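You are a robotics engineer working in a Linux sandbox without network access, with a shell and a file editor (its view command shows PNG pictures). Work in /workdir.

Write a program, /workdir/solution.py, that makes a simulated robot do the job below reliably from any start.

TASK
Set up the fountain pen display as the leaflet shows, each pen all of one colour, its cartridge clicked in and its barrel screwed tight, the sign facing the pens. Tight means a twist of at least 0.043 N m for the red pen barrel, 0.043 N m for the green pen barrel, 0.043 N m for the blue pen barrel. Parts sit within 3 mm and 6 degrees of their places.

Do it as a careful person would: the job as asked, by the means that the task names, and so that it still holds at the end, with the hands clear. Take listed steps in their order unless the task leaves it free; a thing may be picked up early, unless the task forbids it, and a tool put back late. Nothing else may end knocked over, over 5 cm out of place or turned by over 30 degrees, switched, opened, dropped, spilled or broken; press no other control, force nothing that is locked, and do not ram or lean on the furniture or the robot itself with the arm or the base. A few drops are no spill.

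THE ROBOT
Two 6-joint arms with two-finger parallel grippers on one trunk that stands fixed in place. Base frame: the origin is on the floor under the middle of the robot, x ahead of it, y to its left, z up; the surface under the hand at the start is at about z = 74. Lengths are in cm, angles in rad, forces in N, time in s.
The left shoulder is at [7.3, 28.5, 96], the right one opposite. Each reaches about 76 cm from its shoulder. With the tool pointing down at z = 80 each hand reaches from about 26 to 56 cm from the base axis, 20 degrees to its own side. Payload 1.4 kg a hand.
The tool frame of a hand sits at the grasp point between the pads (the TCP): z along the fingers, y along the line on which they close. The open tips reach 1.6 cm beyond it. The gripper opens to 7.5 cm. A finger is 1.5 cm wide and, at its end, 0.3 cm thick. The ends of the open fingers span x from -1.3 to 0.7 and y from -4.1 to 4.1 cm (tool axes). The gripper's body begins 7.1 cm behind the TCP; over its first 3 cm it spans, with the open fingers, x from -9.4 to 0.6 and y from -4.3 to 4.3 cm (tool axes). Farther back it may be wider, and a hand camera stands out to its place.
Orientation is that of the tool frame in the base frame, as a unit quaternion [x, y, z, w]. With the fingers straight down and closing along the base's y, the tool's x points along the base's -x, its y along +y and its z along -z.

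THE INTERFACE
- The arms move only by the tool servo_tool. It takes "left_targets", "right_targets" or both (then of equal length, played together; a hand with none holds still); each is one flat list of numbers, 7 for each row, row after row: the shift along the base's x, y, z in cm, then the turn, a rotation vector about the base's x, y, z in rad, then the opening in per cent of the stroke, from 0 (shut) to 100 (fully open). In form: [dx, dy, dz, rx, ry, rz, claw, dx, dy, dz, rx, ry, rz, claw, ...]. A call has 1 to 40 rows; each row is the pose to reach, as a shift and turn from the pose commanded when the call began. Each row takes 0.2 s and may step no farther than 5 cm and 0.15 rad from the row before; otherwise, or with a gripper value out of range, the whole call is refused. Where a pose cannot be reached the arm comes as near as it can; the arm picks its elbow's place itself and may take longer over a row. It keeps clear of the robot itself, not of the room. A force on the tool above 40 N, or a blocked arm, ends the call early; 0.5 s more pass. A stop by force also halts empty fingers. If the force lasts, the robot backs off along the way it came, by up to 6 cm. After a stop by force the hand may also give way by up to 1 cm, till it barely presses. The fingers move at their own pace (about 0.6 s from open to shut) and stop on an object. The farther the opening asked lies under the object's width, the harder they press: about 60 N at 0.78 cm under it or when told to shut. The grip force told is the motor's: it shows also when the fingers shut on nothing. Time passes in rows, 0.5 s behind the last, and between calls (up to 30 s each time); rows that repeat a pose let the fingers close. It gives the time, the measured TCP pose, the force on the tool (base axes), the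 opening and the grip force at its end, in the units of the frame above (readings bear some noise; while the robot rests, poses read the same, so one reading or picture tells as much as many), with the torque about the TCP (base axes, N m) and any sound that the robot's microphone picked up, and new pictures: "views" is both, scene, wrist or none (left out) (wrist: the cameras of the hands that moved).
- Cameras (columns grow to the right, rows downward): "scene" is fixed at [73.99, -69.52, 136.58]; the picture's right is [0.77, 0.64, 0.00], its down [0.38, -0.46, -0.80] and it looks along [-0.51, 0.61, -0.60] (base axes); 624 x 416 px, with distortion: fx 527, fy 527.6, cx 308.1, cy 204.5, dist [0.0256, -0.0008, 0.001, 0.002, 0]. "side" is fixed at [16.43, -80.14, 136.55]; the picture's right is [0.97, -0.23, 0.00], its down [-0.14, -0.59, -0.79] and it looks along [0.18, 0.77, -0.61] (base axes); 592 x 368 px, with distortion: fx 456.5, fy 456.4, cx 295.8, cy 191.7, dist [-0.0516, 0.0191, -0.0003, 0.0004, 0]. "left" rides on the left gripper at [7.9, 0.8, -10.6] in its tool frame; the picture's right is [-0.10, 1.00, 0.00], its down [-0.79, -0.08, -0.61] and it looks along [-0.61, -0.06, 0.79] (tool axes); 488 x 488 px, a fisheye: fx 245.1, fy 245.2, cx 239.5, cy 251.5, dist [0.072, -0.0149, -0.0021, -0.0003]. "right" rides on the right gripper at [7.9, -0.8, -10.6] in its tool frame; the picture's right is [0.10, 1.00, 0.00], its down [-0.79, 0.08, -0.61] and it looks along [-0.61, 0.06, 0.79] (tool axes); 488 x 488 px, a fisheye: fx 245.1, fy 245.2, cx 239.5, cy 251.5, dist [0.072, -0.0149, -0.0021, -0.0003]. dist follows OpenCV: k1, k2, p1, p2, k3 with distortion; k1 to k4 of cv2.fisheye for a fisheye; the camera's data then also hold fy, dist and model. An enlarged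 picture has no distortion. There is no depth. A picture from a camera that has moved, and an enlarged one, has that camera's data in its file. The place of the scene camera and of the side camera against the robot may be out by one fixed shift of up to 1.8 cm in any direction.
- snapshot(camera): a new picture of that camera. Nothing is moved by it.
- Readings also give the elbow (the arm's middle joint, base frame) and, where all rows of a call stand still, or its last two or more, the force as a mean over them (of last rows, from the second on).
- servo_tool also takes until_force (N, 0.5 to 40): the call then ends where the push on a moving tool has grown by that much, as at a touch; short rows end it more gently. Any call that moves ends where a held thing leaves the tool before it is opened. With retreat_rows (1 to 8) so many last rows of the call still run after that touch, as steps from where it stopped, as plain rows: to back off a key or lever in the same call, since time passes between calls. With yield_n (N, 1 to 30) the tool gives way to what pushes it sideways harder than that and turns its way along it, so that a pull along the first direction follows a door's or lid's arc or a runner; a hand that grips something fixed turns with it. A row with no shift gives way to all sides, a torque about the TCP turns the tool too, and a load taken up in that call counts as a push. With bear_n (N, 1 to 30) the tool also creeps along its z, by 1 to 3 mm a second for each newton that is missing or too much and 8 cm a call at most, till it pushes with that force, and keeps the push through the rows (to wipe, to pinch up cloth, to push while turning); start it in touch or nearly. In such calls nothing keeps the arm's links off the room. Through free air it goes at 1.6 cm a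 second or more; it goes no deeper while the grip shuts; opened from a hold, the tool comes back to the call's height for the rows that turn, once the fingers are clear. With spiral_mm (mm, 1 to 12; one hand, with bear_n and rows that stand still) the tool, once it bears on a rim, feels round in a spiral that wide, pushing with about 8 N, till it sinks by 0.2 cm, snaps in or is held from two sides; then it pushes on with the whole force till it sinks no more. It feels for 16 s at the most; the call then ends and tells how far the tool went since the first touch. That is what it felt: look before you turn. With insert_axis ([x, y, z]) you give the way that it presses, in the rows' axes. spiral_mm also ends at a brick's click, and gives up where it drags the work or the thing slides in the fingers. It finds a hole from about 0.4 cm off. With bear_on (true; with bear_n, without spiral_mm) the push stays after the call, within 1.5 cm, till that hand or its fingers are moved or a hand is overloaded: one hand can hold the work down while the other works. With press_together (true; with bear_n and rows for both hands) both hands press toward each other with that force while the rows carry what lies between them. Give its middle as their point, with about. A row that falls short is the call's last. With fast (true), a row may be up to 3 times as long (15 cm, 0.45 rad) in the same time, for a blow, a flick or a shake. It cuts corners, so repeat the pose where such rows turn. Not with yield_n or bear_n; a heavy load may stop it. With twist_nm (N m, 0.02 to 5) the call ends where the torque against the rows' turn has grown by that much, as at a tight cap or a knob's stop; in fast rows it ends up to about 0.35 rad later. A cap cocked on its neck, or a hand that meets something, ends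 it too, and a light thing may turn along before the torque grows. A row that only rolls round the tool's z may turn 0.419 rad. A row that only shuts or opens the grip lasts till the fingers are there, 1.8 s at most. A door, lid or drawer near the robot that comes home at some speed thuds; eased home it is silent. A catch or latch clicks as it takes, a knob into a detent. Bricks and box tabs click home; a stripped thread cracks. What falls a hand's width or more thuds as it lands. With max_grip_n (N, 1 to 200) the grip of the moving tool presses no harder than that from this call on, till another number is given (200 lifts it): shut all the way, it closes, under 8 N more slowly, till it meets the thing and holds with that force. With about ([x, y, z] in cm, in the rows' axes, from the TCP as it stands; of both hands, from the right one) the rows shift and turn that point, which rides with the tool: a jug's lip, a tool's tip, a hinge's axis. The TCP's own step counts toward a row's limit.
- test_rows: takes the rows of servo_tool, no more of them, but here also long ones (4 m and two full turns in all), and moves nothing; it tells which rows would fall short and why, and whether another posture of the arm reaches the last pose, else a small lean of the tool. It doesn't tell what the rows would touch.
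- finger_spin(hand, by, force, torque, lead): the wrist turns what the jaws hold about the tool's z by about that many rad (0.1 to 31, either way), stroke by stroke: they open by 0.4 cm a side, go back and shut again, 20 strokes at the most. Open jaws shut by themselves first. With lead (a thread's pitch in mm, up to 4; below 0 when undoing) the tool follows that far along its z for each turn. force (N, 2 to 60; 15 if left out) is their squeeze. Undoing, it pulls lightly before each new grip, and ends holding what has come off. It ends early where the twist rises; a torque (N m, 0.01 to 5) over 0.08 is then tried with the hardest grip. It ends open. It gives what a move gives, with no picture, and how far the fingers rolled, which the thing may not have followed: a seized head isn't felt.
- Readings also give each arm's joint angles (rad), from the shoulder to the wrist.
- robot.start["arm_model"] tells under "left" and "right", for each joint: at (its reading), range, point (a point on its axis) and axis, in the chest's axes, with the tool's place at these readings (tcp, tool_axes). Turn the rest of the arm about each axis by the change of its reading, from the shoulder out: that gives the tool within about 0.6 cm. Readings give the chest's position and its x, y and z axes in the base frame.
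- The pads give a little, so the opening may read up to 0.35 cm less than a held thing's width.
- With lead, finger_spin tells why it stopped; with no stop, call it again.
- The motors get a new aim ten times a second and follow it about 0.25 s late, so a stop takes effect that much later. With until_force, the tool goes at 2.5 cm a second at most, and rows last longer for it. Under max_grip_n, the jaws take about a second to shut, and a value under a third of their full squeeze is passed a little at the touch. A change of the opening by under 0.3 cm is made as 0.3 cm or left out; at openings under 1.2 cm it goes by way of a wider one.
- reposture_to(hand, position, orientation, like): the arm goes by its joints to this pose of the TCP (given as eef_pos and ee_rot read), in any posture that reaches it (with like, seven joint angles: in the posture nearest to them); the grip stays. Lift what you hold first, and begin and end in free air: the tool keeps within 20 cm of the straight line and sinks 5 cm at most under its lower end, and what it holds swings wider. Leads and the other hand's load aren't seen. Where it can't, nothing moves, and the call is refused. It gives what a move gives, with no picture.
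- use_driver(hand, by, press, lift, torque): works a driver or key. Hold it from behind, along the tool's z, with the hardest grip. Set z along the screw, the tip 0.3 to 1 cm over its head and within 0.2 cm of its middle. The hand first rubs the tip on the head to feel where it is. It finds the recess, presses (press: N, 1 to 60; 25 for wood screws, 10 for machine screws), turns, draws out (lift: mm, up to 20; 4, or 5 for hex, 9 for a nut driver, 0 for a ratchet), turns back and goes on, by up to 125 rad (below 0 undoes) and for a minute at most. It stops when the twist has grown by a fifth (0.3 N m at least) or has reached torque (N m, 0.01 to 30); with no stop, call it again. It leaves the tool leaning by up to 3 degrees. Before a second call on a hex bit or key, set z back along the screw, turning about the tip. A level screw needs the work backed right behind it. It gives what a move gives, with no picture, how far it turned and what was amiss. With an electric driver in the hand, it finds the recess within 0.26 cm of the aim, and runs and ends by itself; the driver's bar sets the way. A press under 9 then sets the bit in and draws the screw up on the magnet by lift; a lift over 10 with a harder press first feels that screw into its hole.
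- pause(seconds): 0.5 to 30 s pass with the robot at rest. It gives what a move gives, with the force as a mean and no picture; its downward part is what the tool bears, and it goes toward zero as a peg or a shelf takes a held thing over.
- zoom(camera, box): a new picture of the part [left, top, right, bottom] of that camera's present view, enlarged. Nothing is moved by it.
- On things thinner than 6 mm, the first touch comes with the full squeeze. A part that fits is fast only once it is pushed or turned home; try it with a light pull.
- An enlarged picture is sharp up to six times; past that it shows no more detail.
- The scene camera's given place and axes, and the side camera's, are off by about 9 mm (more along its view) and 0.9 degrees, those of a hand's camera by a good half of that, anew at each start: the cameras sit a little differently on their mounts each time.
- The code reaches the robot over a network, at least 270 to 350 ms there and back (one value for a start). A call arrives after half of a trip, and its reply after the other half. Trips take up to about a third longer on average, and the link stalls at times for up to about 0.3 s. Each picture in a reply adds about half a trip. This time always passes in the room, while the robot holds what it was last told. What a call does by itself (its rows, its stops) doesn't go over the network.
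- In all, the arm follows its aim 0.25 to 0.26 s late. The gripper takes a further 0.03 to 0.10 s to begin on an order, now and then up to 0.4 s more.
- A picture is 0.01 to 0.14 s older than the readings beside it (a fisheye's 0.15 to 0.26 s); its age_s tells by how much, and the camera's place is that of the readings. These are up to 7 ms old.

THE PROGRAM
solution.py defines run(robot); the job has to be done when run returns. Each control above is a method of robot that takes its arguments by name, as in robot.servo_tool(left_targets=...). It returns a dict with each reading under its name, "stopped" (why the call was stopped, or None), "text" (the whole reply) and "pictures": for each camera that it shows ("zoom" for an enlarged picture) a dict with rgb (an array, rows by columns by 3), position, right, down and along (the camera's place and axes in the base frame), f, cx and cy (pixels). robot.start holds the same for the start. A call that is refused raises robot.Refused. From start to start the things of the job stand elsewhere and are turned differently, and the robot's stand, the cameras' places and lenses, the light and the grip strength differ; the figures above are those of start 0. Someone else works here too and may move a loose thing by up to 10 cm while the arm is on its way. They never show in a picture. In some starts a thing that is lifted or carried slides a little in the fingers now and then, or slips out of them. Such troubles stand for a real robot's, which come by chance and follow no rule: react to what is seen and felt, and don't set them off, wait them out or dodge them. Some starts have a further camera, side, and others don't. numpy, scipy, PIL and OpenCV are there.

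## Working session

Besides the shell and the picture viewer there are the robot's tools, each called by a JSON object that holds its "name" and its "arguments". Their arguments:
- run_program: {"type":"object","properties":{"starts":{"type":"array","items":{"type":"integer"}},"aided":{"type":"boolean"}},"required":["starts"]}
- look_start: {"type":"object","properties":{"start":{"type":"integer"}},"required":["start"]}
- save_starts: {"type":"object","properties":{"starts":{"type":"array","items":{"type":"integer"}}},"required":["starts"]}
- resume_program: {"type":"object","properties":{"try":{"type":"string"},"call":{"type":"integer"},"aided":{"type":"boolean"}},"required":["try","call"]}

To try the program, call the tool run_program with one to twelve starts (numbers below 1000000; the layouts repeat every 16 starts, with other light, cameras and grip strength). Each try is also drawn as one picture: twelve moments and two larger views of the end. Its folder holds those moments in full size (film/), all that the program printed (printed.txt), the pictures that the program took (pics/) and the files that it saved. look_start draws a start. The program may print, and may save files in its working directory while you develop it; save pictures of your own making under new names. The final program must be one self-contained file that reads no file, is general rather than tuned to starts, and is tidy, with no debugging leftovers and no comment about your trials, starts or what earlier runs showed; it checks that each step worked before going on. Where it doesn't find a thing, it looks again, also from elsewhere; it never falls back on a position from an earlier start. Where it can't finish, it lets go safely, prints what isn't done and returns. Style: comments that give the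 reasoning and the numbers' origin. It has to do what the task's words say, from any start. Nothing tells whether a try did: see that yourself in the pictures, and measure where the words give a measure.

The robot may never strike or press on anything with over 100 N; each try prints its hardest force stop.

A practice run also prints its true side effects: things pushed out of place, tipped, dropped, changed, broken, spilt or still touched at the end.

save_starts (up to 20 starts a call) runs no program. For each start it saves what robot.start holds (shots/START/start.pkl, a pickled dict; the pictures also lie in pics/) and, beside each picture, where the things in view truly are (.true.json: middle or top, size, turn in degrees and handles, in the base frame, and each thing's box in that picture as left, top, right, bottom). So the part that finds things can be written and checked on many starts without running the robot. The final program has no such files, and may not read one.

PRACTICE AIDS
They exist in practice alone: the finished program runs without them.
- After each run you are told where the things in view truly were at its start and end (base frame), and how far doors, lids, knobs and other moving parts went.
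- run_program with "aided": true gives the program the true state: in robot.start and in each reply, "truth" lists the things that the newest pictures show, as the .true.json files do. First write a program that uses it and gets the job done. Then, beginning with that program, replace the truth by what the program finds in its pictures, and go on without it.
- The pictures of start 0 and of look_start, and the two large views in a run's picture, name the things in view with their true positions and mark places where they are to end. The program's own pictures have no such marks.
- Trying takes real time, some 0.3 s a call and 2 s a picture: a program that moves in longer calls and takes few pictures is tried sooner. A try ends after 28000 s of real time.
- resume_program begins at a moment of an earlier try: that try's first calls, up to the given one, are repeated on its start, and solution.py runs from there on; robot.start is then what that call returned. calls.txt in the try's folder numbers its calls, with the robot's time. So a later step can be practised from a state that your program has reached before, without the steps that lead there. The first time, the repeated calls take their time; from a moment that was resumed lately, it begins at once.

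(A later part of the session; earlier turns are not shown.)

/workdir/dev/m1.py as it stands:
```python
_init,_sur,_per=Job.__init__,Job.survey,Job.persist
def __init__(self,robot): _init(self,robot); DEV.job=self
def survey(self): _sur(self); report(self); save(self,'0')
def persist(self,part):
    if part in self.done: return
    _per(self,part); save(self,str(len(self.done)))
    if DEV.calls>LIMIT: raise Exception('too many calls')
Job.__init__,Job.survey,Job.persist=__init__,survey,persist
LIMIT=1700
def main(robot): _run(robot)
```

```bash
cd /workdir && ls runs/028_start18/ov | awk -F_ '$1>=108 && $1<=119 || $1>=186 && $1<=190' | tr '\n' ' '; dev/V 028_start18 4 0.65 112 119 186 188; awk '$1>=189 && $1<=191' runs/028_start18/log.txt | cut -c1-120 | head -5; grep -h -A8 "> lay_down" runs/028_start{22,30,23,29}/log.txt | grep "rows at\|grip\|thud" | cut -c1-100 | head -16
```

```text
0108_left.jpg 0110_left.jpg 0112_left.jpg 0116_left.jpg 0119_left.jpg 0186_left.jpg 0188_left.jpg  189  381        left 12 rows at [36.1 26.7 76.1] miss mm [ 0.6 -0.4  0.5] q [-1  2 -6  6  0  2]
 189  381      > let_go left
 190  383       !! servo_tool None heard: thud, thud
 190  383         left grip (2.44,) -> gap 2.41 force 0.0
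 190  383      > rise left blue nib unit
  92  180        left 21 rows at [36.1 29.4 80.3] miss mm [2.7 0.8 1. ] q [ 3  2 -9  0  0 12]
  94  184        left 11 rows at [36.3 29.5 76.1] miss mm [1.2 0.8 1.3] q [ 3 -5  1 -2  0  0]
  95  186         left grip (2.03,) -> gap 2.01 force 0.0
  96  188         left 7 rows at [36.  29.7 79.5] miss mm [-2.1  1.6 -0.4] q [ 5 -5 10 -4  0 -3]
 261  482        left 32 rows at [34.  24.9 80.4] miss mm [ 3.9 -3.1  1.8] q [  2  -1 -11   0  10   
 263  486        left 12 rows at [33.9 25.2 75.9] miss mm [0.7 0.7 2. ] q [ 1 -8  1  4 -3  4]
 264  488         left grip (2.04,) -> gap 2.00 force 0.1
 265  490         left 8 rows at [34.4 25.3 80.1] miss mm [-0.6  1.4  0.1] q [ 0  0  3  0 -7  2]
 211  373        left 26 rows at [40.  25.2 80.2] miss mm [ 2.5 -2.5  3.5] q [ -2 -10  -3  -1   6  -
 213  376        left 12 rows at [39.8 25.4 75.8] miss mm [-0.4  0.2  2.1] q [ 0 -8  2  5 -1  1]
 214  378         left grip (2.41,) -> gap 2.38 force 0.2
 215  380         left 7 rows at [40.2 25.5 78.9] miss mm [-2.8  1.3 -2.2] q [ 1  0 11 -7  0  4]
  54  113        left 34 rows at [33.7 38.3 80.7] miss mm [-0.8  0.9  0.3] q [ 6  0 -3  8  3  9]
  56  116        left 11 rows at [33.8 38.2 76.5] miss mm [2.3 0.8 2.1] q [ 1 -7  2 -7  1  5]
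  57  118         left grip (2.4,) -> gap 2.40 force 0.1
  58  120         left 7 rows at [33.8 38.2 79.8] miss mm [ 1.2  0.4 -0.2] q [  0  -1   6 -15   0   
```

View /workdir/dev/a.png

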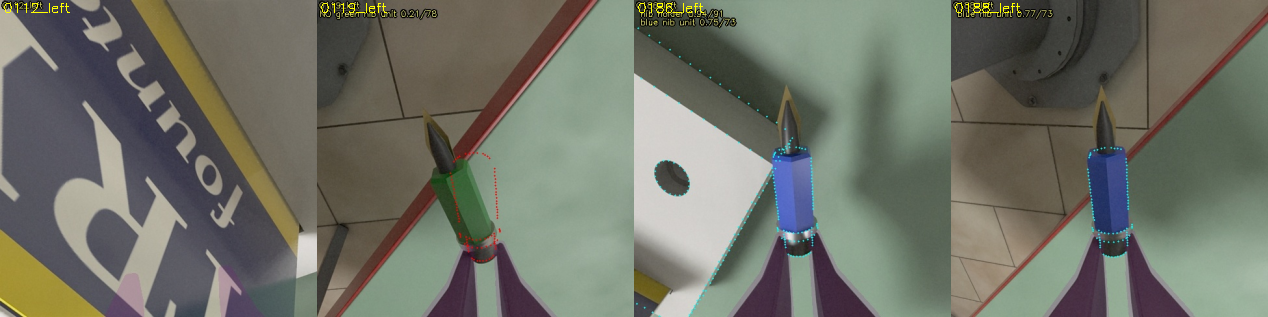

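```bash
cd /workdir && t(){ grep -v "sees stand\|sees barrel holder\|sees nib holder\|search\|roll \|> close_in" runs/028_start$1/log.txt | grep -B$2 -m$3 TROUBLE | tail -$4 | cut -c1-125; echo; }; t 22 8 1 9; t 27 9 1 10; t 29 8 1 9; t 23 6 1 7; t 30 7 4 22
```

```text
  65  130          left sees blue nib unit 0.81/133 su 1.4 d [ 0.  -0.1  0.2] r [ 0.  -0.1 -0.3]
  66  133          left 7 rows at [54.4 20.3 79.2] miss mm [-2.5 -0.8 12. ] q [ -6 -23  -5  33  -9  -3]
  67  133          left sees blue nib unit 0.83/133 su 1.2 d [ 0.  -0.1  0.2] r [ 0.  -0.  -0.2]
  68  136          left 6 rows at [54.4 20.2 79.2] miss mm [-2.3 -1.  12. ] q [ -5 -20 -11  38  -7  -5]
  69  136          left sees blue nib unit 0.83/133 su 1.4 d [ 0.1 -0.   0.2] r [-0.   0.  -0.2]
  70  139         left 10 rows at [54.4 20.2 79. ] miss mm [-1.8 -1.2 35.3] q [ -9 -64 -21  87 -18  -7]
  70  139      > shut_on left blue nib unit grip(tilt -90 w 1.26 span 1.26 c 0.5)
  71  141         left grip (0, 45) -> gap 0.00 force 14.2
  71  141   TROUBLE the left hand shut to 0.00 cm on the blue nib unit

  46   94          right 8 rows at [62.8  4.4 78.4] miss mm [-0.9  1.4 -1.4] q [  4   8 -13   9   4   1]
  47   94          right sees red nib unit 0.99/132 su 2.5 d [ 3.3  1.8 -0.8] r [-0.1 -0.3 -0.3]
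  48   97          right 8 rows at [62.6  4.2 78. ] miss mm [-3.3 -1.7 -6. ] q [ 0  6  1 12 -1  2]
  49   97          right sees red nib unit 0.95/133 su 1.9 d [1.5 0.7 0.6] r [-0.  -0.1 -0.1]
  50  101          right 8 rows at [63.1  4.5 78.3] miss mm [ 1.   1.2 -2.2] q [  3  11 -11  -3   8   5]
  51  101          right sees red nib unit 0.99/133 su 1.5 d [-0.5 -0.3 -0.6] r [-0.  -0.1  0. ]
  52  104         right 8 rows at [63.6  4.8 77.5] miss mm [ 6.2  4.2 18.4] q [  1 -23  -5  -8   3   4]
  52  104      > shut_on right red nib unit grip(tilt -65 w 1.26 span 1.26 c 4.2)
  53  106         right grip (0, 45) -> gap 0.00 force 20.6
  53  106   TROUBLE the right hand shut to 0.00 cm on the red nib unit

 240  469         right 9 rows at [40.  -0.1 88.1] miss mm [0.3 0.1 0.3] q [-1  0 -1 -1  0  0]
 241  469         right sees red nib unit 0.92/118 su 0.8 d [ 0.  -0.  -0.2] r [ 0.1 -0.1  0. ]
 242  473         right 9 rows at [39.9 -0.2 88.1] miss mm [-0.2 -0.3  0.4] q [ 0 -2  2 -1  0 -2]
 243  473         right sees red nib unit 0.95/118 su 0.6 d [ 0.1 -0.  -0.1] r [ 0. -0.  0.]
 244  476         right 9 rows at [39.9 -0.1 88. ] miss mm [-0.1  0.4 -0.2] q [ 0 -1  0  2 -2 -2]
 245  476         right sees red nib unit 0.96/118 su 1.8 d [ 0.3 -0.1 -0.2] r [ 0. -0.  0.]
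 245  476      > shut_on right red nib unit grip(tilt 30 w 1.11 span 1.11 c 0.2)
 246  479         right grip (0, 45) -> gap 1.42 force 44.2
 246  479   TROUBLE the right hand shut to 1.42 cm on the red nib unit

  45   78      > reach_for left red nib unit grip(tilt 102 w 1.26 span 1.26 c 0.1) 2.76
  46   89         left 15 rows at [47.9 30.7 81.4] miss mm [-0.5 -0.7  3. ] q [ -1 -12   9  -3   1  -2]
  47   89         left MISSES nib holder 0.79/14
  47   89         left MISSES red nib unit 0.06/90
  48   89         scene MISSES red nib unit 0.02/86
  49   89         side MISSES red nib unit 0.00/32
  49   89   TROUBLE the red nib unit is not where it was

  70  138       side sees blue nib unit 0.85/91 su 1.0 d [0. 0. 0.] r [-0.  -0.2  0. ]
  70  138   > install blue nib unit
  70  138    > fetch blue nib unit
  70  138   TROUBLE no hand can get at the blue nib unit
--
  70  138   > install green nib unit
  70  138    > fetch green nib unit
  70  138     > pick left green nib unit grip(tilt -55 w 1.26 span 1.68 c 1.7) 3.18
  70  138      > reach_for left green nib unit grip(tilt -55 w 1.26 span 1.68 c 1.7) 3.18
  71  147         left 19 rows at [60.9 31.7 82.1] miss mm [-2.2  1.3  3.7] q [  2 -11   4  11  -5  -2]
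  72  147         left MISSES green nib unit 0.17/129
  74  147         side MISSES green nib unit 0.20/85
  74  147   TROUBLE the green nib unit is not where it was
--
  90  180     > hand_over left green nib unit
  91  187        left 25 rows at [44.1 10.  82.5] miss mm [ 1.4 -0.   5.2] q [  1 -12  -3   7   4   0]
  92  187        left sees green nib unit 0.75/104 su 0.8 d [-0.   0.3 -0.3] r [-0.   0.4  0.8]
  95  199        right 32 rows at [36.5  5.4 85.3] miss mm [-1.1 -0.5  2.5] q [  3 -11   5   3   4   7]
  96  199        left sees green nib unit 0.79/103 su 0.6 d [ 0.   0.1 -0.1] r [-0.   0.1  1.3]
  97  199        right sees green nib unit 0.88/121 su 1.2 d [ 2.6 -5.3  2.8] r [-1.2  0.4  0.1]
  98  202       !! servo_tool None right hand out of reach, approached as far as the arm can: row 5 (row 5: the arm would mee
  98  202   TROUBLE the right arm did not get there: no room
```

```bash
cd /workdir && wc -l src/*.py && cat build.sh && cat dev/ed.py && cat src/60_world.py
```

```text
   149 src/10_geom.py
    88 src/20_kin.py
   313 src/30_vision.py
    85 src/35_belief.py
   155 src/38_hand.py
   387 src/40_things.py
   235 src/50_arm.py
   271 src/60_world.py
   281 src/70_plan.py
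   225 src/75_look.py
   325 src/80_skills.py
   162 src/85_job.py
  2676 total
#!/bin/bash
# ./build.sh            -> final program;  ./build.sh dev/m1.py -> with hooks and that main
cd /workdir; cat src/*.py > solution.py
[ -n "$1" ] && cat dev/hooks.py $1 >> solution.py
python -c "import ast;ast.parse(open('solution.py').read())" && wc -l solution.py
def sub(p,*pairs):
    import glob
    p=glob.glob('/workdir/src/%s*'%p)[0] if not p.startswith('/') else p
    s=open(p).read()
    for a,b in zip(pairs[::2],pairs[1::2]):
        assert s.count(a)==1,(p,s.count(a),a)
        s=s.replace(a,b)
    open(p,'w').write(s)
def between(p,a,b,new):
    import glob
    p=glob.glob('/workdir/src/%s*'%p)[0] if not p.startswith('/') else p; s=open(p).read()
    assert s.count(a)==1,(p,s.count(a),a)
    i=s.index(a); j=s.index(b,i+1) if b else len(s)
    open(p,'w').write(s[:i]+new+s[j:])


# ----------------------------------------------------------------------------------------------
# The world as the robot believes it to be, and looking at it.
# ----------------------------------------------------------------------------------------------


class FixedCamera:
    def __init__(self, robot, name, belief):
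        self.name, self.lens = name, View(robot.start["pictures"][name])
        self.mount = belief.add(self.lens.told, variances(1.2, 1.2, 1.7, 0.014, 0.014, 0.014))

    def camera(self):
        return self.mount.value

    def camera_nodes(self):
        return [self.mount]


class World:
    AREA = (14, 84, -62, 62)  # the part of the table that the arms can get at: x and y, from and to

    def __init__(self, robot):
        self.robot, self.belief = robot, Belief()
        self.arms = [Arm(robot, side, self.belief) for side in ("left", "right")]
        self.fixed = [FixedCamera(robot, name, self.belief) for name in ("scene", "side")
                      if name in robot.start["pictures"]]
        self.stand, self.leaflet = Stand("stand"), Leaflet("leaflet")
        self.nib_holder, self.barrel_holder = NibHolder("nib holder"), BarrelHolder("barrel holder")
        self.sign, self.bottle = Sign("sign"), Bottle("bottle")
        self.nibs, self.cartridges, self.barrels = ({c: kind(c) for c in COLOURS} for kind in (Nib, Cartridge, Barrel))
        self.things = [self.stand, self.nib_holder, self.barrel_holder, self.leaflet, self.sign, self.bottle,
                       *self.nibs.values(), *self.cartridges.values(), *self.barrels.values()]
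        for thing in self.things:
            thing.node = self.belief.add(HERE, np.eye(6))
        self.sign.base = self.bottle.base = self.stand
        for colour, nib in self.nibs.items():
            nib.base, nib.seat = self.stand, shift(*Stand.SOCKETS[colour], -Nib.clear)
            self.cartridges[colour].base = self.barrels[colour].base = nib
        self.table_colour = {}
        for eye in self.arms + self.fixed:
            self.prepare(eye, eye.lens)
            self.table_colour[eye] = self.sample_table(eye, eye.lens)

    def other(self, arm):
        return self.arms[1 - self.arms.index(arm)]

    def known(self, but=()):
        return [thing for thing in self.things if thing.known and thing not in but]

    def put(self, thing, parent, T, spread):
        """Take a thing to be at T in its parent's frame, whatever was believed before."""
        thing.parent, thing.known = parent, True
        self.belief.reset(thing.node, T, spread)

    def attach(self, thing, parent):
        """From now on a thing moves with this parent (None for the table)."""
        if parent is None:
            self.belief.restate(thing.node, thing.pose, thing.nodes())
        else:
            self.belief.restate(thing.node, lambda: inv(parent.pose()) @ thing.pose(), thing.nodes() + parent.nodes())
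        thing.parent = parent

    def turn_round(self, thing):
        self.belief.restate(thing.node, lambda: thing.node.value @ thing.reversed, [thing.node])

    def sample_table(self, eye, view):
        """The table's colour in a camera: the median of what is greenish where the table must be."""
        grid = np.array([(x, y, TABLE) for x in range(30, 64, 2) for y in range(-44, 45, 2)])
        uv = view.pixels(apply(inv(eye.camera()), grid))
        rgb = view.sample(uv[view.shows(uv)])
        greenish = rgb[(rgb[:, 1] > 1.12 * rgb[:, 0]) & (rgb[:, 1] > rgb[:, 2])]
        return np.median(greenish if len(greenish) > 20 else rgb, axis=0)

    def prepare(self, eye, view, holder=None):
        """Mark what the robot hides in a picture. The hand that holds what is looked at may well
        be behind it, and is left to cover()."""
        into = inv(eye.camera())
        view.hidden[:] = 0
        for arm in self.arms:
            hand, limbs = arm.hulls()
            doubt = math.sqrt(np.trace(self.belief.predict(
                lambda: inv(eye.camera()) @ arm.pose(), eye.camera_nodes() + arm.nodes())[1][:3, :3]))
            if arm is eye or arm is not holder:
                view.hide([apply(into, corners) for corners in hand], 0.05 + min(doubt, 1.0))
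            if arm is not eye:
                view.hide([apply(into, corners) for corners in limbs], min(doubt, 1.0))

    def picture(self, eye, points=None, margin=1.0):
        """A new picture, enlarged to show these points if any are given."""
        if points is None:
            view = View(self.robot.snapshot(camera=eye.name)["pictures"][eye.name])
        else:
            P, size = apply(inv(eye.camera()), points), eye.lens.size
            uv = np.clip(eye.lens.pixels(P), 0, size)
            span = np.ptp(uv, axis=0) + 2 * margin * eye.lens.f / np.linalg.norm(P, axis=1).mean()
            half = size * np.clip((span / size).max(), 1 / 6, 0.7) / 2
            middle = np.clip((uv.min(axis=0) + uv.max(axis=0)) / 2, half, size - half)
            box = [int(v) for v in np.r_[middle - half, middle + half]]
            view = View(self.robot.zoom(camera=eye.name, box=box)["pictures"]["zoom"])
        if eye in self.arms:
            eye.note_picture(view)
        return view

    def cover(self, thing, T):
        """A test of which points of a thing at T the other things hide."""
        boxes = [(inv(T) @ B, low, high) for other in self.known([thing]) for B, low, high in other.placed_boxes()
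                 if other is not thing.parent or isinstance(thing, Part)]
        if thing.known and thing.parent in self.arms:
            boxes += [(inv(thing.node.value), hull.min(axis=0), hull.max(axis=0)) for hull in hand_hulls(thing.parent.gap)]
        return lambda points, eye: Boxes(boxes).hide(points, eye, 0.04) if boxes else np.zeros(len(points), bool)

    def expect(self, eye, thing):
        """A thing's pose in a camera's frame, and its covariance."""
        T, spread = self.belief.predict(lambda: inv(eye.camera()) @ thing.pose(), eye.camera_nodes() + thing.nodes())
        return T, spread + Belief.FLOOR

    def learn(self, eye, thing, fit):
        self.belief.update(lambda: inv(eye.camera()) @ thing.pose(), eye.camera_nodes() + thing.nodes(), fit)

    def fit(self, eye, view, thing, widen):
        """Fit a thing where it is expected; with `widen`, also nearby in case it has shifted."""
        (T, spread), cover = self.expect(eye, thing), self.cover(thing, thing.pose())
        fit = fit_outline(view, thing.outline, T, spread, hidden=cover)
        if widen and fit.seen >= 14 and fit.agree < 0.8:
            if isinstance(thing, Rod) and not isinstance(thing.parent, Thing):
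                # From afar, one end of a rod looks much like the other.
                self.turn_round(thing)
                other = fit_outline(view, thing.outline, *self.expect(eye, thing), hidden=self.cover(thing, thing.pose()))
                if other.seen >= 0.6 * fit.seen and other.agree > max(fit.agree + 0.2, 0.75):
                    return other
                self.turn_round(thing)
            play = thing.play(0.5)
            wider = max((fit_outline(view, thing.outline, T, spread + play, guess, 0.35, cover)
                         for guess in likely_poses(view, thing.outline, T, spread + play, cover)), key=lambda f: f.score)
            if wider.seen >= 14 and wider.agree > max(fit.agree + 0.12, 0.66):
                self.belief.loosen(thing.node, play)
                return wider
        return fit

    def observe(self, eye, view, thing, least=0.6, widen=True):
        """Learn from a picture where a thing is. True if it is seen, False if it should show and
        does not, None if too little of it could show."""
        self.prepare(eye, view, thing.parent)
        fit = self.fit(eye, view, thing, widen)
        if fit.seen < 14:
            return None
        # Past the fingers that hold it by its end, a hand's own camera misjudges a nib unit's turn.
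        if (isinstance(thing, Nib) and fit.agree > 0.5 and thing.parent is not self.stand
                and not (thing.parent is eye and thing.held_by_end())):
            cover = self.cover(thing, thing.pose())
            roll = thing.roll_in(view, fit.T, cover)
            if roll is not None:
                self.belief.loosen(thing.node, variances(0, 0, 0, 0, 0, roll / 2))
                self.learn(eye, thing, Fit(fit.T, np.eye(6)[5:] / 0.02, np.array([roll / 0.02])))
                fit = fit_outline(view, thing.outline, *self.expect(eye, thing), fit.T @ spin(2, roll), hidden=cover)
        if fit.agree < least:
            return False
        self.learn(eye, thing, fit)
        return True

    def touch(self, part, height):
        """Learn that a part rests this high over its seat."""
        def read():
            return inv(part.place()) @ part.pose()
        T = read()
        self.belief.update(read, part.nodes() + part.base.nodes(),
                           Fit(T, np.eye(6)[2:3] / 0.06, np.array([(height - T[2, 3]) / 0.06])))

    def doubt_between(self, a, b, point=(0, 0, 0)):
        """The covariance of a's pose against b, at a point of a."""
        return self.belief.predict(lambda: inv(b.pose()) @ a.pose() @ shift(*point), a.nodes() + b.nodes())[1]

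    def see_fingers(self, arm, view):
        """The fingers in the hand's own picture tell how its camera is mounted."""
        def read():
            return inv(arm.mount.value)
        T, spread = self.belief.predict(read, [arm.mount])
        view.hidden[:] = 0
        edges = finger_edges(arm.gap)
        fit = fit_outline(view, lambda eye: edges, T, spread + Belief.FLOOR)
        if fit.agree > 0.6:
            self.belief.update(read, [arm.mount], fit)
        return fit

    def from_above(self, eye, view, height, grain):
        """A grid over the table at some height, and the shade that the picture shows at each point."""
        x0, x1, y0, y1 = self.AREA
        x, y = np.meshgrid(np.arange(x0, x1, grain), np.arange(y0, y1, grain))
        uv = view.pixels(apply(inv(eye.camera()), np.stack([x, y, np.full(x.shape, TABLE + height)], -1)))
        return x, y, view.shades(uv, self.table_colour[eye])

    def candidates(self, eye, view, thing, count):
        """The likeliest places and turns of a thing on the table, from its patches."""
        self.prepare(eye, view)
        view.hide([apply(inv(eye.camera()) @ T, box_corners(low, high)) for other in self.known([thing])
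                   for T, low, high in other.placed_boxes()], 0.1)
        x, y, shades = self.from_above(eye, view, thing.plane, thing.grain)
        self.prepare(eye, view)
        # The table top is convex: what lies outside the hull of its colour is floor and room.
        green = cv2.erode((shades == SHADES.index("table")).astype(np.uint8), np.ones((5, 5)))
        _, labels, stats, _ = cv2.connectedComponentsWithStats(green)
        if len(stats) < 2:
            return []
        large = 1 + np.flatnonzero(stats[1:, 4] > 0.08 * stats[1:, 4].max())
        top = cv2.fillConvexPoly(np.zeros_like(green), cv2.convexHull(cv2.findNonZero(
            np.isin(labels, large).astype(np.uint8))), 1)
        unseen = (shades == SHADES.index("unseen")) | (cv2.dilate(top, np.ones((5, 5))) == 0)
        layers = {shade: np.where(unseen, 0.7 if shade == "table" else 0.2, shades == SHADES.index(shade))
                  .astype(np.float32) for shade, _, _ in thing.patches}
        size = math.ceil(1.2 * np.abs([area for _, _, area in thing.patches]).max() / thing.grain) + 3
        u, v = np.meshgrid(*[np.arange(-size, size + 1) * thing.grain] * 2)
        best, best_yaw = np.full(x.shape, -9, np.float32), np.zeros(x.shape)
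        for yaw in thing.yaws:
            a, b = u * math.cos(yaw) + v * math.sin(yaw), v * math.cos(yaw) - u * math.sin(yaw)
            kernels = dict.fromkeys(layers, 0.0)
            for shade, weight, (a0, a1, b0, b1) in thing.patches:
                inside = (a >= a0) & (a <= a1) & (b >= b0) & (b <= b1)
                kernels[shade] = kernels[shade] + weight * inside / inside.sum()
            score = sum(cv2.filter2D(layers[shade], -1, kernel.astype(np.float32)) for shade, kernel in kernels.items())
            best_yaw[score > best] = yaw
            best = np.maximum(best, score)
        found = []
        while len(found) < count and best.max() > 0.33:
            k = np.unravel_index(best.argmax(), best.shape)
            found.append((x[k], y[k], best_yaw[k], float(best[k])))
            best[np.hypot(x - x[k], y - y[k]) < 0.45 * size * thing.grain] = -9
        return found

    def marked(self, eye, view, thing, T):
        """The share of a thing's visible marks that have their shade, when it is at T in the camera's frame."""
        if not thing.marks:
            return 1.0
        shades = view.shades(view.pixels(apply(T, [point for point, _ in thing.marks])), self.table_colour[eye])
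        hits = [SHADES[k] in allowed for k, (_, allowed) in zip(shades, thing.marks) if SHADES[k] != "unseen"]
        return float(np.mean(hits)) if hits else 0.0

    def search(self, eye, view, thing, least):
        """Look for a thing anywhere on the table. Its best fit, or None."""
        camera = self.belief.predict(eye.camera, eye.camera_nodes())[1]
        into, places, best = inv(eye.camera()), self.candidates(eye, view, thing, 3), Fit(HERE)

        def better(T, reach):
            spread = thing.doubt(T, 2.0, 0.2) + carried(into @ T, camera) + Belief.FLOOR
            fit = fit_outline(view, thing.outline, into @ T, spread, None, reach, self.cover(thing, T))
            good = fit.agree > least and fit.score > best.score and self.marked(eye, view, thing, fit.T) >= 0.5
            return fit if good else best

        # The patches place a thing only roughly, so the fit starts from several sides of that.
        for k in range(7):
            aside = (0, 0) if k == 0 else thing.reach * np.array([math.cos(2.1 * k + k // 4), math.sin(2.1 * k + k // 4)])
            for (x, y, yaw, score), turned in itertools.product(places, thing.turns):
                if k == 0 or score > 0.6 * places[0][3]:
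                    best = better(thing.resting(x + aside[0], y + aside[1], yaw + turned), thing.reach)
            if best.agree > 0.9:
                break
        if best.count and math.pi in thing.turns:
            best = better(eye.camera() @ best.T @ thing.reversed, thing.reach / 2)
        return best if best.count > 20 else None

    def surprise(self, eye, thing, fit):
        return self.belief.surprise(lambda: inv(eye.camera()) @ thing.pose(), eye.camera_nodes() + thing.nodes(), fit)

    def locate(self, eye, view, thing):
        """Search for a thing and take it to be where it is found."""
        fit = self.search(eye, view, thing, thing.sure)
        if fit is not None:
            T = thing.settled(eye.camera() @ fit.T)
            self.put(thing, None, T, thing.doubt(T, 10, 0.5))
            self.learn(eye, thing, fit)
        return fit is not None
```

```bash
cd /workdir && cat src/70_plan.py
```

```text
# ----------------------------------------------------------------------------------------------
# Planning: which poses are free, and how to get from one to another.
# ----------------------------------------------------------------------------------------------

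TABLE_TOP = [(HERE, (5, -90, 60), (110, 90, TABLE))]
# The robot's deck, post and shoulders, as large as its own guard takes them to be.
TRUNK = [(HERE, (-20, -45, 77), (16.8, 45, 87)), (HERE, (-6, -5, 87), (5, 5, 150)),
         (HERE, (0, 23, 87), (13, 37, 100)), (HERE, (0, -37, 87), (13, -23, 100))]
UPPER_ARM = len(LIMBS[1])
ALL_LIMBS = sum(map(len, LIMBS.values()))


def ball_gaps(a, a_radii, b, b_radii):
    """The least gap between two sets of balls, or between stacks of such sets."""
    a, b = (np.asarray(p - (40, 0, 90), np.float32) for p in (a, b))
    square = (a * a).sum(-1)[..., :, None] + (b * b).sum(-1)[..., None, :] - 2 * a @ np.swapaxes(b, -1, -2)
    return (np.sqrt(np.maximum(square, 0)) - np.float32(a_radii[:, None] + b_radii)).min(axis=(-1, -2))


def load_balls(thing, T):
    """Balls that fill a thing held at T in the tool frame."""
    balls = np.vstack([fill(low, high, max(1.3, np.subtract(high, low).min() / 2.1)) for _, low, high in thing.boxes])
    return np.c_[apply(T, balls[:, :3]), balls[:, 3]]


class Planner:
    def __init__(self, world):
        self.world, self.random, self.unexplored = world, np.random.default_rng(0), []
        self.tried = []  # (arm, tool pose): after a trouble, other poses are preferred to these

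    def obstacles(self, ignore=(), table=TABLE_TOP):
        things = self.world.known([*ignore, *(arm.held for arm in self.world.arms)])
        return Boxes(table + TRUNK + self.unexplored + [box for thing in things for box in thing.placed_boxes()])

    def load(self, arm):
        return None if arm.held is None else load_balls(arm.held, arm.held.node.value)

    def clearance(self, arm, angles, gap, boxes, load=None, alone=False):
        """How far the arm stays from the boxes, from itself and from the other arm, for each posture."""
        centres, radii = arm.balls(angles, gap, load)
        room = (boxes.distance(centres[:, :-UPPER_ARM]) - radii[:-UPPER_ARM]).min(axis=1)
        # The camera and what the hand holds can swing against the arm's own long links.
        own = ball_gaps(centres[:, :-ALL_LIMBS - 7], radii[:-ALL_LIMBS - 7], centres[:, -UPPER_ARM - 2:], radii[-UPPER_ARM - 2:])
        own = np.minimum(own, ball_gaps(centres[:, -ALL_LIMBS - 5:-ALL_LIMBS - 4], radii[-ALL_LIMBS - 5:-ALL_LIMBS - 4],
                                        centres[:, -ALL_LIMBS + 2:], radii[-ALL_LIMBS + 2:]))
        room = np.minimum(room, own + 1.0)
        if not alone:
            other = self.world.other(arm)
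            room = np.minimum(room, ball_gaps(centres, radii, *other.balls(other.angles(), other.gap, self.load(other))))
        return room

    def rate(self, arm, poses, gap, lift, touched, load=None):
        """A cost for working at each tool pose, coming down on it from `lift` above; infinite where
        the arm cannot. It is meant to come close to the table and to the things in `touched`."""
        stations = [arm.solve(shift(z=height) @ poses) for height in np.linspace(0, lift, 2 + int(lift / 3))]
        room = np.minimum(stations[0][1], np.min([room for _, room in stations[1:]], axis=0) + 0.02)
        cost, ok = np.full(len(poses), np.inf), room > 0.02
        if ok.any():
            centres, radii = arm.balls(stations[0][0][ok], gap)
            close = Boxes(TABLE_TOP + [box for thing in touched[1:] for box in thing.placed_boxes()])
            ok[ok] = (close.distance(centres) - radii).min(axis=1) > 0
        if ok.any():
            boxes = self.obstacles(touched, [])
            clear = np.min([self.clearance(arm, angles[ok], gap, boxes, load, True) for angles, _ in stations], axis=0)
            cost[ok] = np.where(clear > 0, np.maximum(0.2 - room[ok], 0) * 8 + np.maximum(1 - clear, 0) ** 2 * 2, np.inf)
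        for T in [T for used, T in self.tried if used is arm]:
            unlike = np.square((poses - T)[:, :3] / (0.5, 0.5, 0.5, 4)).sum(axis=(1, 2))
            cost += 1.2 * np.exp(-unlike)
        return cost

    def picks(self, arm, part):
        """The ways to pick a part up, as (cost, grip, opening to come with), best first."""
        grips, found = part.pick_grips(), {}
        touched = [part] + ([] if part.parent is None else [part.parent])
        # Where a wall is near, the fingers come with less to spare, at the risk of brushing the part.
        for (spare, risk), span in itertools.product(((1.5, 0), (0.9, 0.6), (0.5, 1.6)), {grip.span for grip in grips}):
            some = [grip for grip in grips if grip.span == span and found.get(grip, (np.inf,))[0] > grip.cost + risk + 0.3]
            if some:
                poses = np.array([self.open_pose(part, grip, span + spare) for grip in some])
                for grip, cost in zip(some, self.rate(arm, poses, span + spare, 5, touched)):
                    if cost + grip.cost + risk < found.get(grip, (np.inf,))[0]:
                        found[grip] = (cost + grip.cost + risk, grip, span + spare)
        return sorted(found.values(), key=lambda pick: pick[0])

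    @staticmethod
    def open_pose(part, grip, opening):
        """The tool's pose for a grip while the fingers are still open: one may rest on the table."""
        T = part.grip_frame() @ grip.entry
        return shift(z=max(0, TABLE + 0.05 + lowest_tip(T, opening, -EZ))) @ T

    def bases(self, part):
        """The part, and what it stands on and in once it is in place."""
        inside = [self.world.cartridges[part.colour]] if isinstance(part, Barrel) else []
        return [part, part.base, self.world.stand] + inside

    def placings(self, arm, part):
        """For each kind of grip with which the arm can set a part in place, the cost of that."""
        best = {}
        for width in {grip.width for grip in part.grips}:
            grips = [grip for grip in part.grips if grip.width == width]
            poses = part.seats()[0] @ np.array([grip.T for grip in grips])
            for grip, cost in zip(grips, self.rate(arm, poses, width + 1, part.clear + 2.5, self.bases(part))):
                if cost + grip.cost < best.get(grip.kind, np.inf):
                    best[grip.kind] = cost + grip.cost
        return best

    def best_seat(self, arm, part):
        """Which of its like seats the held part can best be set in, or None."""
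        poses = part.seats() @ inv(part.node.value)
        cost = self.rate(arm, poses, arm.gap + 1, part.clear + 2.5, self.bases(part), self.load(arm))
        cost += 0.3 * np.square(arm.solve(poses)[0][:, 4:] * (2, 1)).sum(axis=1)
        return int(cost.argmin()) if np.isfinite(cost.min()) else None

    def arc(self, barrel, axis):
        """The widest arc through which a hand can turn a barrel about an upright axis, or None:
        (arm, grip, heading to start from, heading to end at)."""
        arcs = []
        for arm, grip in itertools.product(self.world.arms, barrel.turning_grips):
            away = apply(inv(axis), arm.chain.base[:3, 3])
            headings = math.atan2(-away[1], -away[0]) + np.arange(-150, 151, 5) * DEG
            costs = self.rate(arm, axis @ spin(2, headings) @ grip.T, grip.width + 1.4, 5, self.bases(barrel))
            for first, count in itertools.product(range(len(costs)), range(4, 31)):
                some = costs[first:first + count + 1]
                if len(some) > count:
                    arcs.append((30 / count + some.max() + 0.5 * grip.cost, arm, grip, headings[first + count], headings[first]))
        cost, *best = min(arcs, key=lambda arc: arc[0])
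        return best if np.isfinite(cost) else None

    def meetings(self, held, gap, part, placings):
        """The grips, with their costs, by which a part held at `held` in one hand can be taken by
        the other, and then set in place."""
        own, found = hand_balls(gap + 0.8), []
        for grip in part.grips:
            beside = held @ grip.T
            # The robot's own guard keeps hands apart that point nearly the same way.
            if grip.kind in placings and (beside[2, 2] < math.cos(80 * DEG) or norm(beside[:3, 3]) > 8):
                balls = hand_balls(grip.width + 1.2)
                way = np.array([beside @ shift(z=-back) for back in (0, 2, 5)])
                clear = ball_gaps(apply(way, balls[:, :3]), balls[:, 3], own[:, :3], own[:, 3]).min()
                if clear > 0.2:
                    found.append((placings[grip.kind] + 2 * max(1.2 - clear, 0) + max(beside[2, 2] + 0.1, 0), grip))
        return sorted(found, key=lambda meeting: meeting[0])

    def fetching(self, part):
        """The best way to pick a part up so that it can be set in place: by this hand, by the other
        one, or after moving it into the open. (arm, part, grip, opening), or None."""
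        plans, placings = [], {arm: self.placings(arm, part) for arm in self.world.arms}
        for arm in self.world.arms:
            picks = self.picks(arm, part)
            plans += [(cost + placings[arm][grip.kind] - grip.cost / 2, arm, part, grip, opening)
                      for cost, grip, opening in picks if grip.kind in placings[arm]]
            for cost, grip, opening in picks:
                if cost + 2 > min([plan[0] for plan in plans], default=np.inf):
                    break
                if grip.makeshift:
                    plans.append((cost + 5, arm, part, grip, opening))
                elif meetings := self.meetings(inv(grip.T), grip.width, part, placings[self.world.other(arm)]):
                    plans.append((cost + 2 + meetings[0][0], arm, part, grip, opening))
        return min(plans, key=lambda plan: plan[0])[1:] if plans else None

    def free_place(self, arm, part):
        """A tool pose at which the held part rests on bare table, as nearly as the hand lets it."""
        x, y, yaw, roll, lean = grid((34, 40, 46), arm.chain.base[1, 3] + np.arange(-32, 17, 6), np.arange(8) * math.pi / 4,
                                     np.arange(8) * math.pi / 4, np.array([0, 15, 30, 50, 90]) * DEG)
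        poses = spin(2, yaw) @ spin(1, -lean) @ pose(part.resting(0, 0, 0)[:3, :3]) @ spin(2, roll)
        corners = apply(poses, np.vstack([box_corners(low, high) for _, low, high in part.boxes]))
        poses[:, :3, 3] = np.c_[x, y, np.full(len(x), TABLE)] - np.c_[corners.mean(axis=1)[:, :2], corners[..., 2].min(axis=1)]
        tools = poses @ inv(part.node.value)
        around = self.obstacles(table=[]).distance(np.c_[x, y, np.full(len(x), TABLE + 1)])
        cost = 3 * np.abs(lean - part.rest) + np.maximum(10 - around, 0) + 0.02 * np.abs(y - arm.chain.base[1, 3])
        for some in np.array_split(np.argsort(cost), 16):
            total = cost[some] + self.rate(arm, tools[some], arm.gap + 1.4, 4, [part])
            if np.isfinite(total.min()):
                return tools[some[total.argmin()]]
        raise Trouble(f"no place to put the {part.name} down")

    def handovers(self, giver, held, gap, meetings):
        """Where the hands can meet: yields the giver's angles and the taker's grip, best first."""
        if not meetings:
            return
        taker, meetings = self.world.other(giver), meetings[:60]
        beside = np.array([held @ grip.T for _, grip in meetings])
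        x, y, z, heading, tilt, roll = grid((30, 37, 44), (-10, 0, 10), (82, 88, 94), np.arange(-90, 91, 22.5) * DEG,
                                            np.arange(-15, 91, 15) * DEG, np.arange(-90, 91, 30) * DEG)
        poses = placed(aimed(heading + np.arctan2(y - giver.chain.base[1, 3], x - 6), tilt) @ spin(2, roll), np.c_[x, y, z])
        angles, room = giver.solve(poses)
        poses, angles, room = (v[room > 0.12] for v in (poses, angles, room))
        boxes, options = self.obstacles(), []
        # Should the part fall, it is to fall only a little way, and on bare table.
        below = self.obstacles(table=[]).distance(poses[:, :3, 3] * (1, 1, 0) + (0, 0, TABLE + 1))
        given = np.maximum(0.3 - room, 0) * 4 + 0.05 * (poses[:, 2, 3] - 82) + 0.08 * np.maximum(6 - below, 0)
        for k, (cost, _) in enumerate(meetings):
            room = np.minimum(taker.solve(poses @ beside[k])[1], taker.solve(poses @ beside[k] @ shift(z=-6))[1])
            total = np.where(room > 0.1, cost + given + np.maximum(0.3 - room, 0) * 4, np.inf)
            options += [(total[n], n, k) for n in np.argsort(total)[:150] if np.isfinite(total[n])]
        options.sort()
        for first in range(0, len(options), 60):
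            _, n, k = (np.array(v) for v in zip(*options[first:first + 60]))
            back = giver.solve(poses[n] @ shift(z=-4))[0]
            ok = np.minimum(*(self.clearance(giver, q, gap + 1.5, boxes, None, True) for q in (angles[n], back))) > 1.5
            mine, radii = giver.balls(angles[n], gap)
            for distance in (0, 6):
                q = taker.solve(poses[n] @ beside[k] @ shift(z=-distance))[0]
                theirs = taker.balls(q, 3.0)[0]
                ok &= self.clearance(taker, q, 3.0, boxes, None, True) > 1.5
                ok &= ball_gaps(mine[:, -ALL_LIMBS:], radii[-ALL_LIMBS:], theirs, radii) > 2.5
                ok &= ball_gaps(theirs[:, -ALL_LIMBS:], radii[-ALL_LIMBS:], mine, radii) > 2.5
            for a, b in zip(n[ok], k[ok]):
                yield angles[a], meetings[b][1]

    def route(self, arm, goal):
        """Postures between which the joints can sweep freely, ending at the goal."""
        boxes, load, start = self.obstacles(), self.load(arm), arm.angles()
        gap = max(arm.gap, arm.opening)
        ends = self.clearance(arm, np.array([start, goal]), gap, boxes, load)
        tips = arm.chain.fk(np.array([start, goal]))
        stops = [start, goal]
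        for T, way in itertools.product(tips, ((0, 0, 4), (0, 0, 9))):
            for back in (0, 4, 9):
                angles, room = arm.solve(shift(*way) @ T @ shift(z=-back))
                stops += [angles] if room > 0 else []
        for margin, extra in ((2.0, 25), (1.2, 90), (0.5, 200)):
            spots = self.random.uniform((24, -45, 86), (52, 45, 106), (8 * extra, 3))
            angles, room = arm.solve(placed(aimed(*self.random.uniform((-2.6, -0.2), (2.6, 0.9), (8 * extra, 2)).T), spots))
            nodes = np.vstack([stops, angles[room > 0.05][:extra]])
            nodes = np.vstack([nodes[:2], nodes[2:][self.clearance(arm, nodes[2:], gap, boxes, load) > margin]])

            def free(a, b):
                path = np.linspace(a, b, 3 + int(np.abs(b - a) @ (50, 40, 35, 25, 20, 10) / 1.6))
                # Close to its ends a route need be no freer than they are.
                away = np.linalg.norm(arm.chain.fk(path)[:, None, :3, 3] - tips[:, :3, 3], axis=2)
                need = np.minimum(margin, (ends - 0.1 + 0.15 * away).min(axis=1))
                return bool(np.all(self.clearance(arm, path, gap, boxes, load) >= need))

            length = np.abs(nodes[:, None] - nodes) @ (3, 2, 2, 1, 1, 0.6) + 0.3
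            checked = set()
            for _ in range(4 * extra):
                before = dijkstra(length, indices=1, return_predecessors=True)[1]
                if before[0] < 0:
                    break
                way = [0]
                while way[-1] != 1:
                    way.append(before[way[-1]])
                for a, b in zip(way, way[1:]):
                    if (a, b) not in checked and not free(nodes[a], nodes[b]):
                        length[a, b] = length[b, a] = np.inf
                        break
                    checked.add((a, b))
                else:
                    return nodes[way]
        raise Trouble(f"no free way for the {arm.name} arm")

    def viewpoint(self, arm, point, ignore=(), distance=22, unlike=(), lowest=0, steep=False, bent=False):
        """Angles from which the hand's camera sees a point, or None.

        The view should be near, steep, and from another side than the directions in `unlike`.
        With `bent` the elbow is well bent, so that the joints' errors are easy to tell apart.
        """
        heading, tilt, far, slant = grid(np.arange(-170, 171, 20) * DEG, np.arange(-15, 61, 15) * DEG,
                                         distance * np.array([1, 1.3, 1.7, 2.2]), (-0.35, 0.05))
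        R = aimed(heading, tilt)
        # The point is to lie ahead of the fingertips in the picture, where no part of the hand is.
        ray = unit(np.c_[slant, np.zeros(len(slant)), np.ones(len(slant))])
        poses = placed(R, point - np.einsum("nij,nj->ni", R[:, :3, :3], arm.mount.value[:3, 3] + far[:, None] * ray))
        angles, room = arm.solve(poses)
        sight = np.einsum("nij,nj->ni", R[:, :3, :3], ray)
        cost = far / distance + slant + 3 * np.maximum(0.3 - room, 0) + 0.12 * np.abs(angles - arm.angles()).sum(axis=1)
        cost += 6 * (sight[:, 2] + 1) if steep else 2 * np.maximum(sight[:, 2] + 0.8, 0)
        cost += 20 * bent * np.maximum(0.95 - angles[:, 2] - arm.chain.bend, 0)
        for direction in unlike:
            cost += 6 * np.maximum(sight @ direction - 0.7, 0)
        boxes = self.obstacles()
        hiding = Boxes(TRUNK + [box for thing in self.world.known(ignore) for box in thing.placed_boxes()])
        order = [k for k in np.argsort(cost) if room[k] > 0.03 and poses[k, 2, 3] > lowest and sight[k, 2] < -0.35][:120]
        if order:
            for k, clear in zip(order, self.clearance(arm, angles[order], arm.gap, boxes, self.load(arm))):
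                if clear > 2 and not hiding.hide(point[None], point - far[k] * sight[k], 0.2)[0]:
                    return angles[k]
        return None
```

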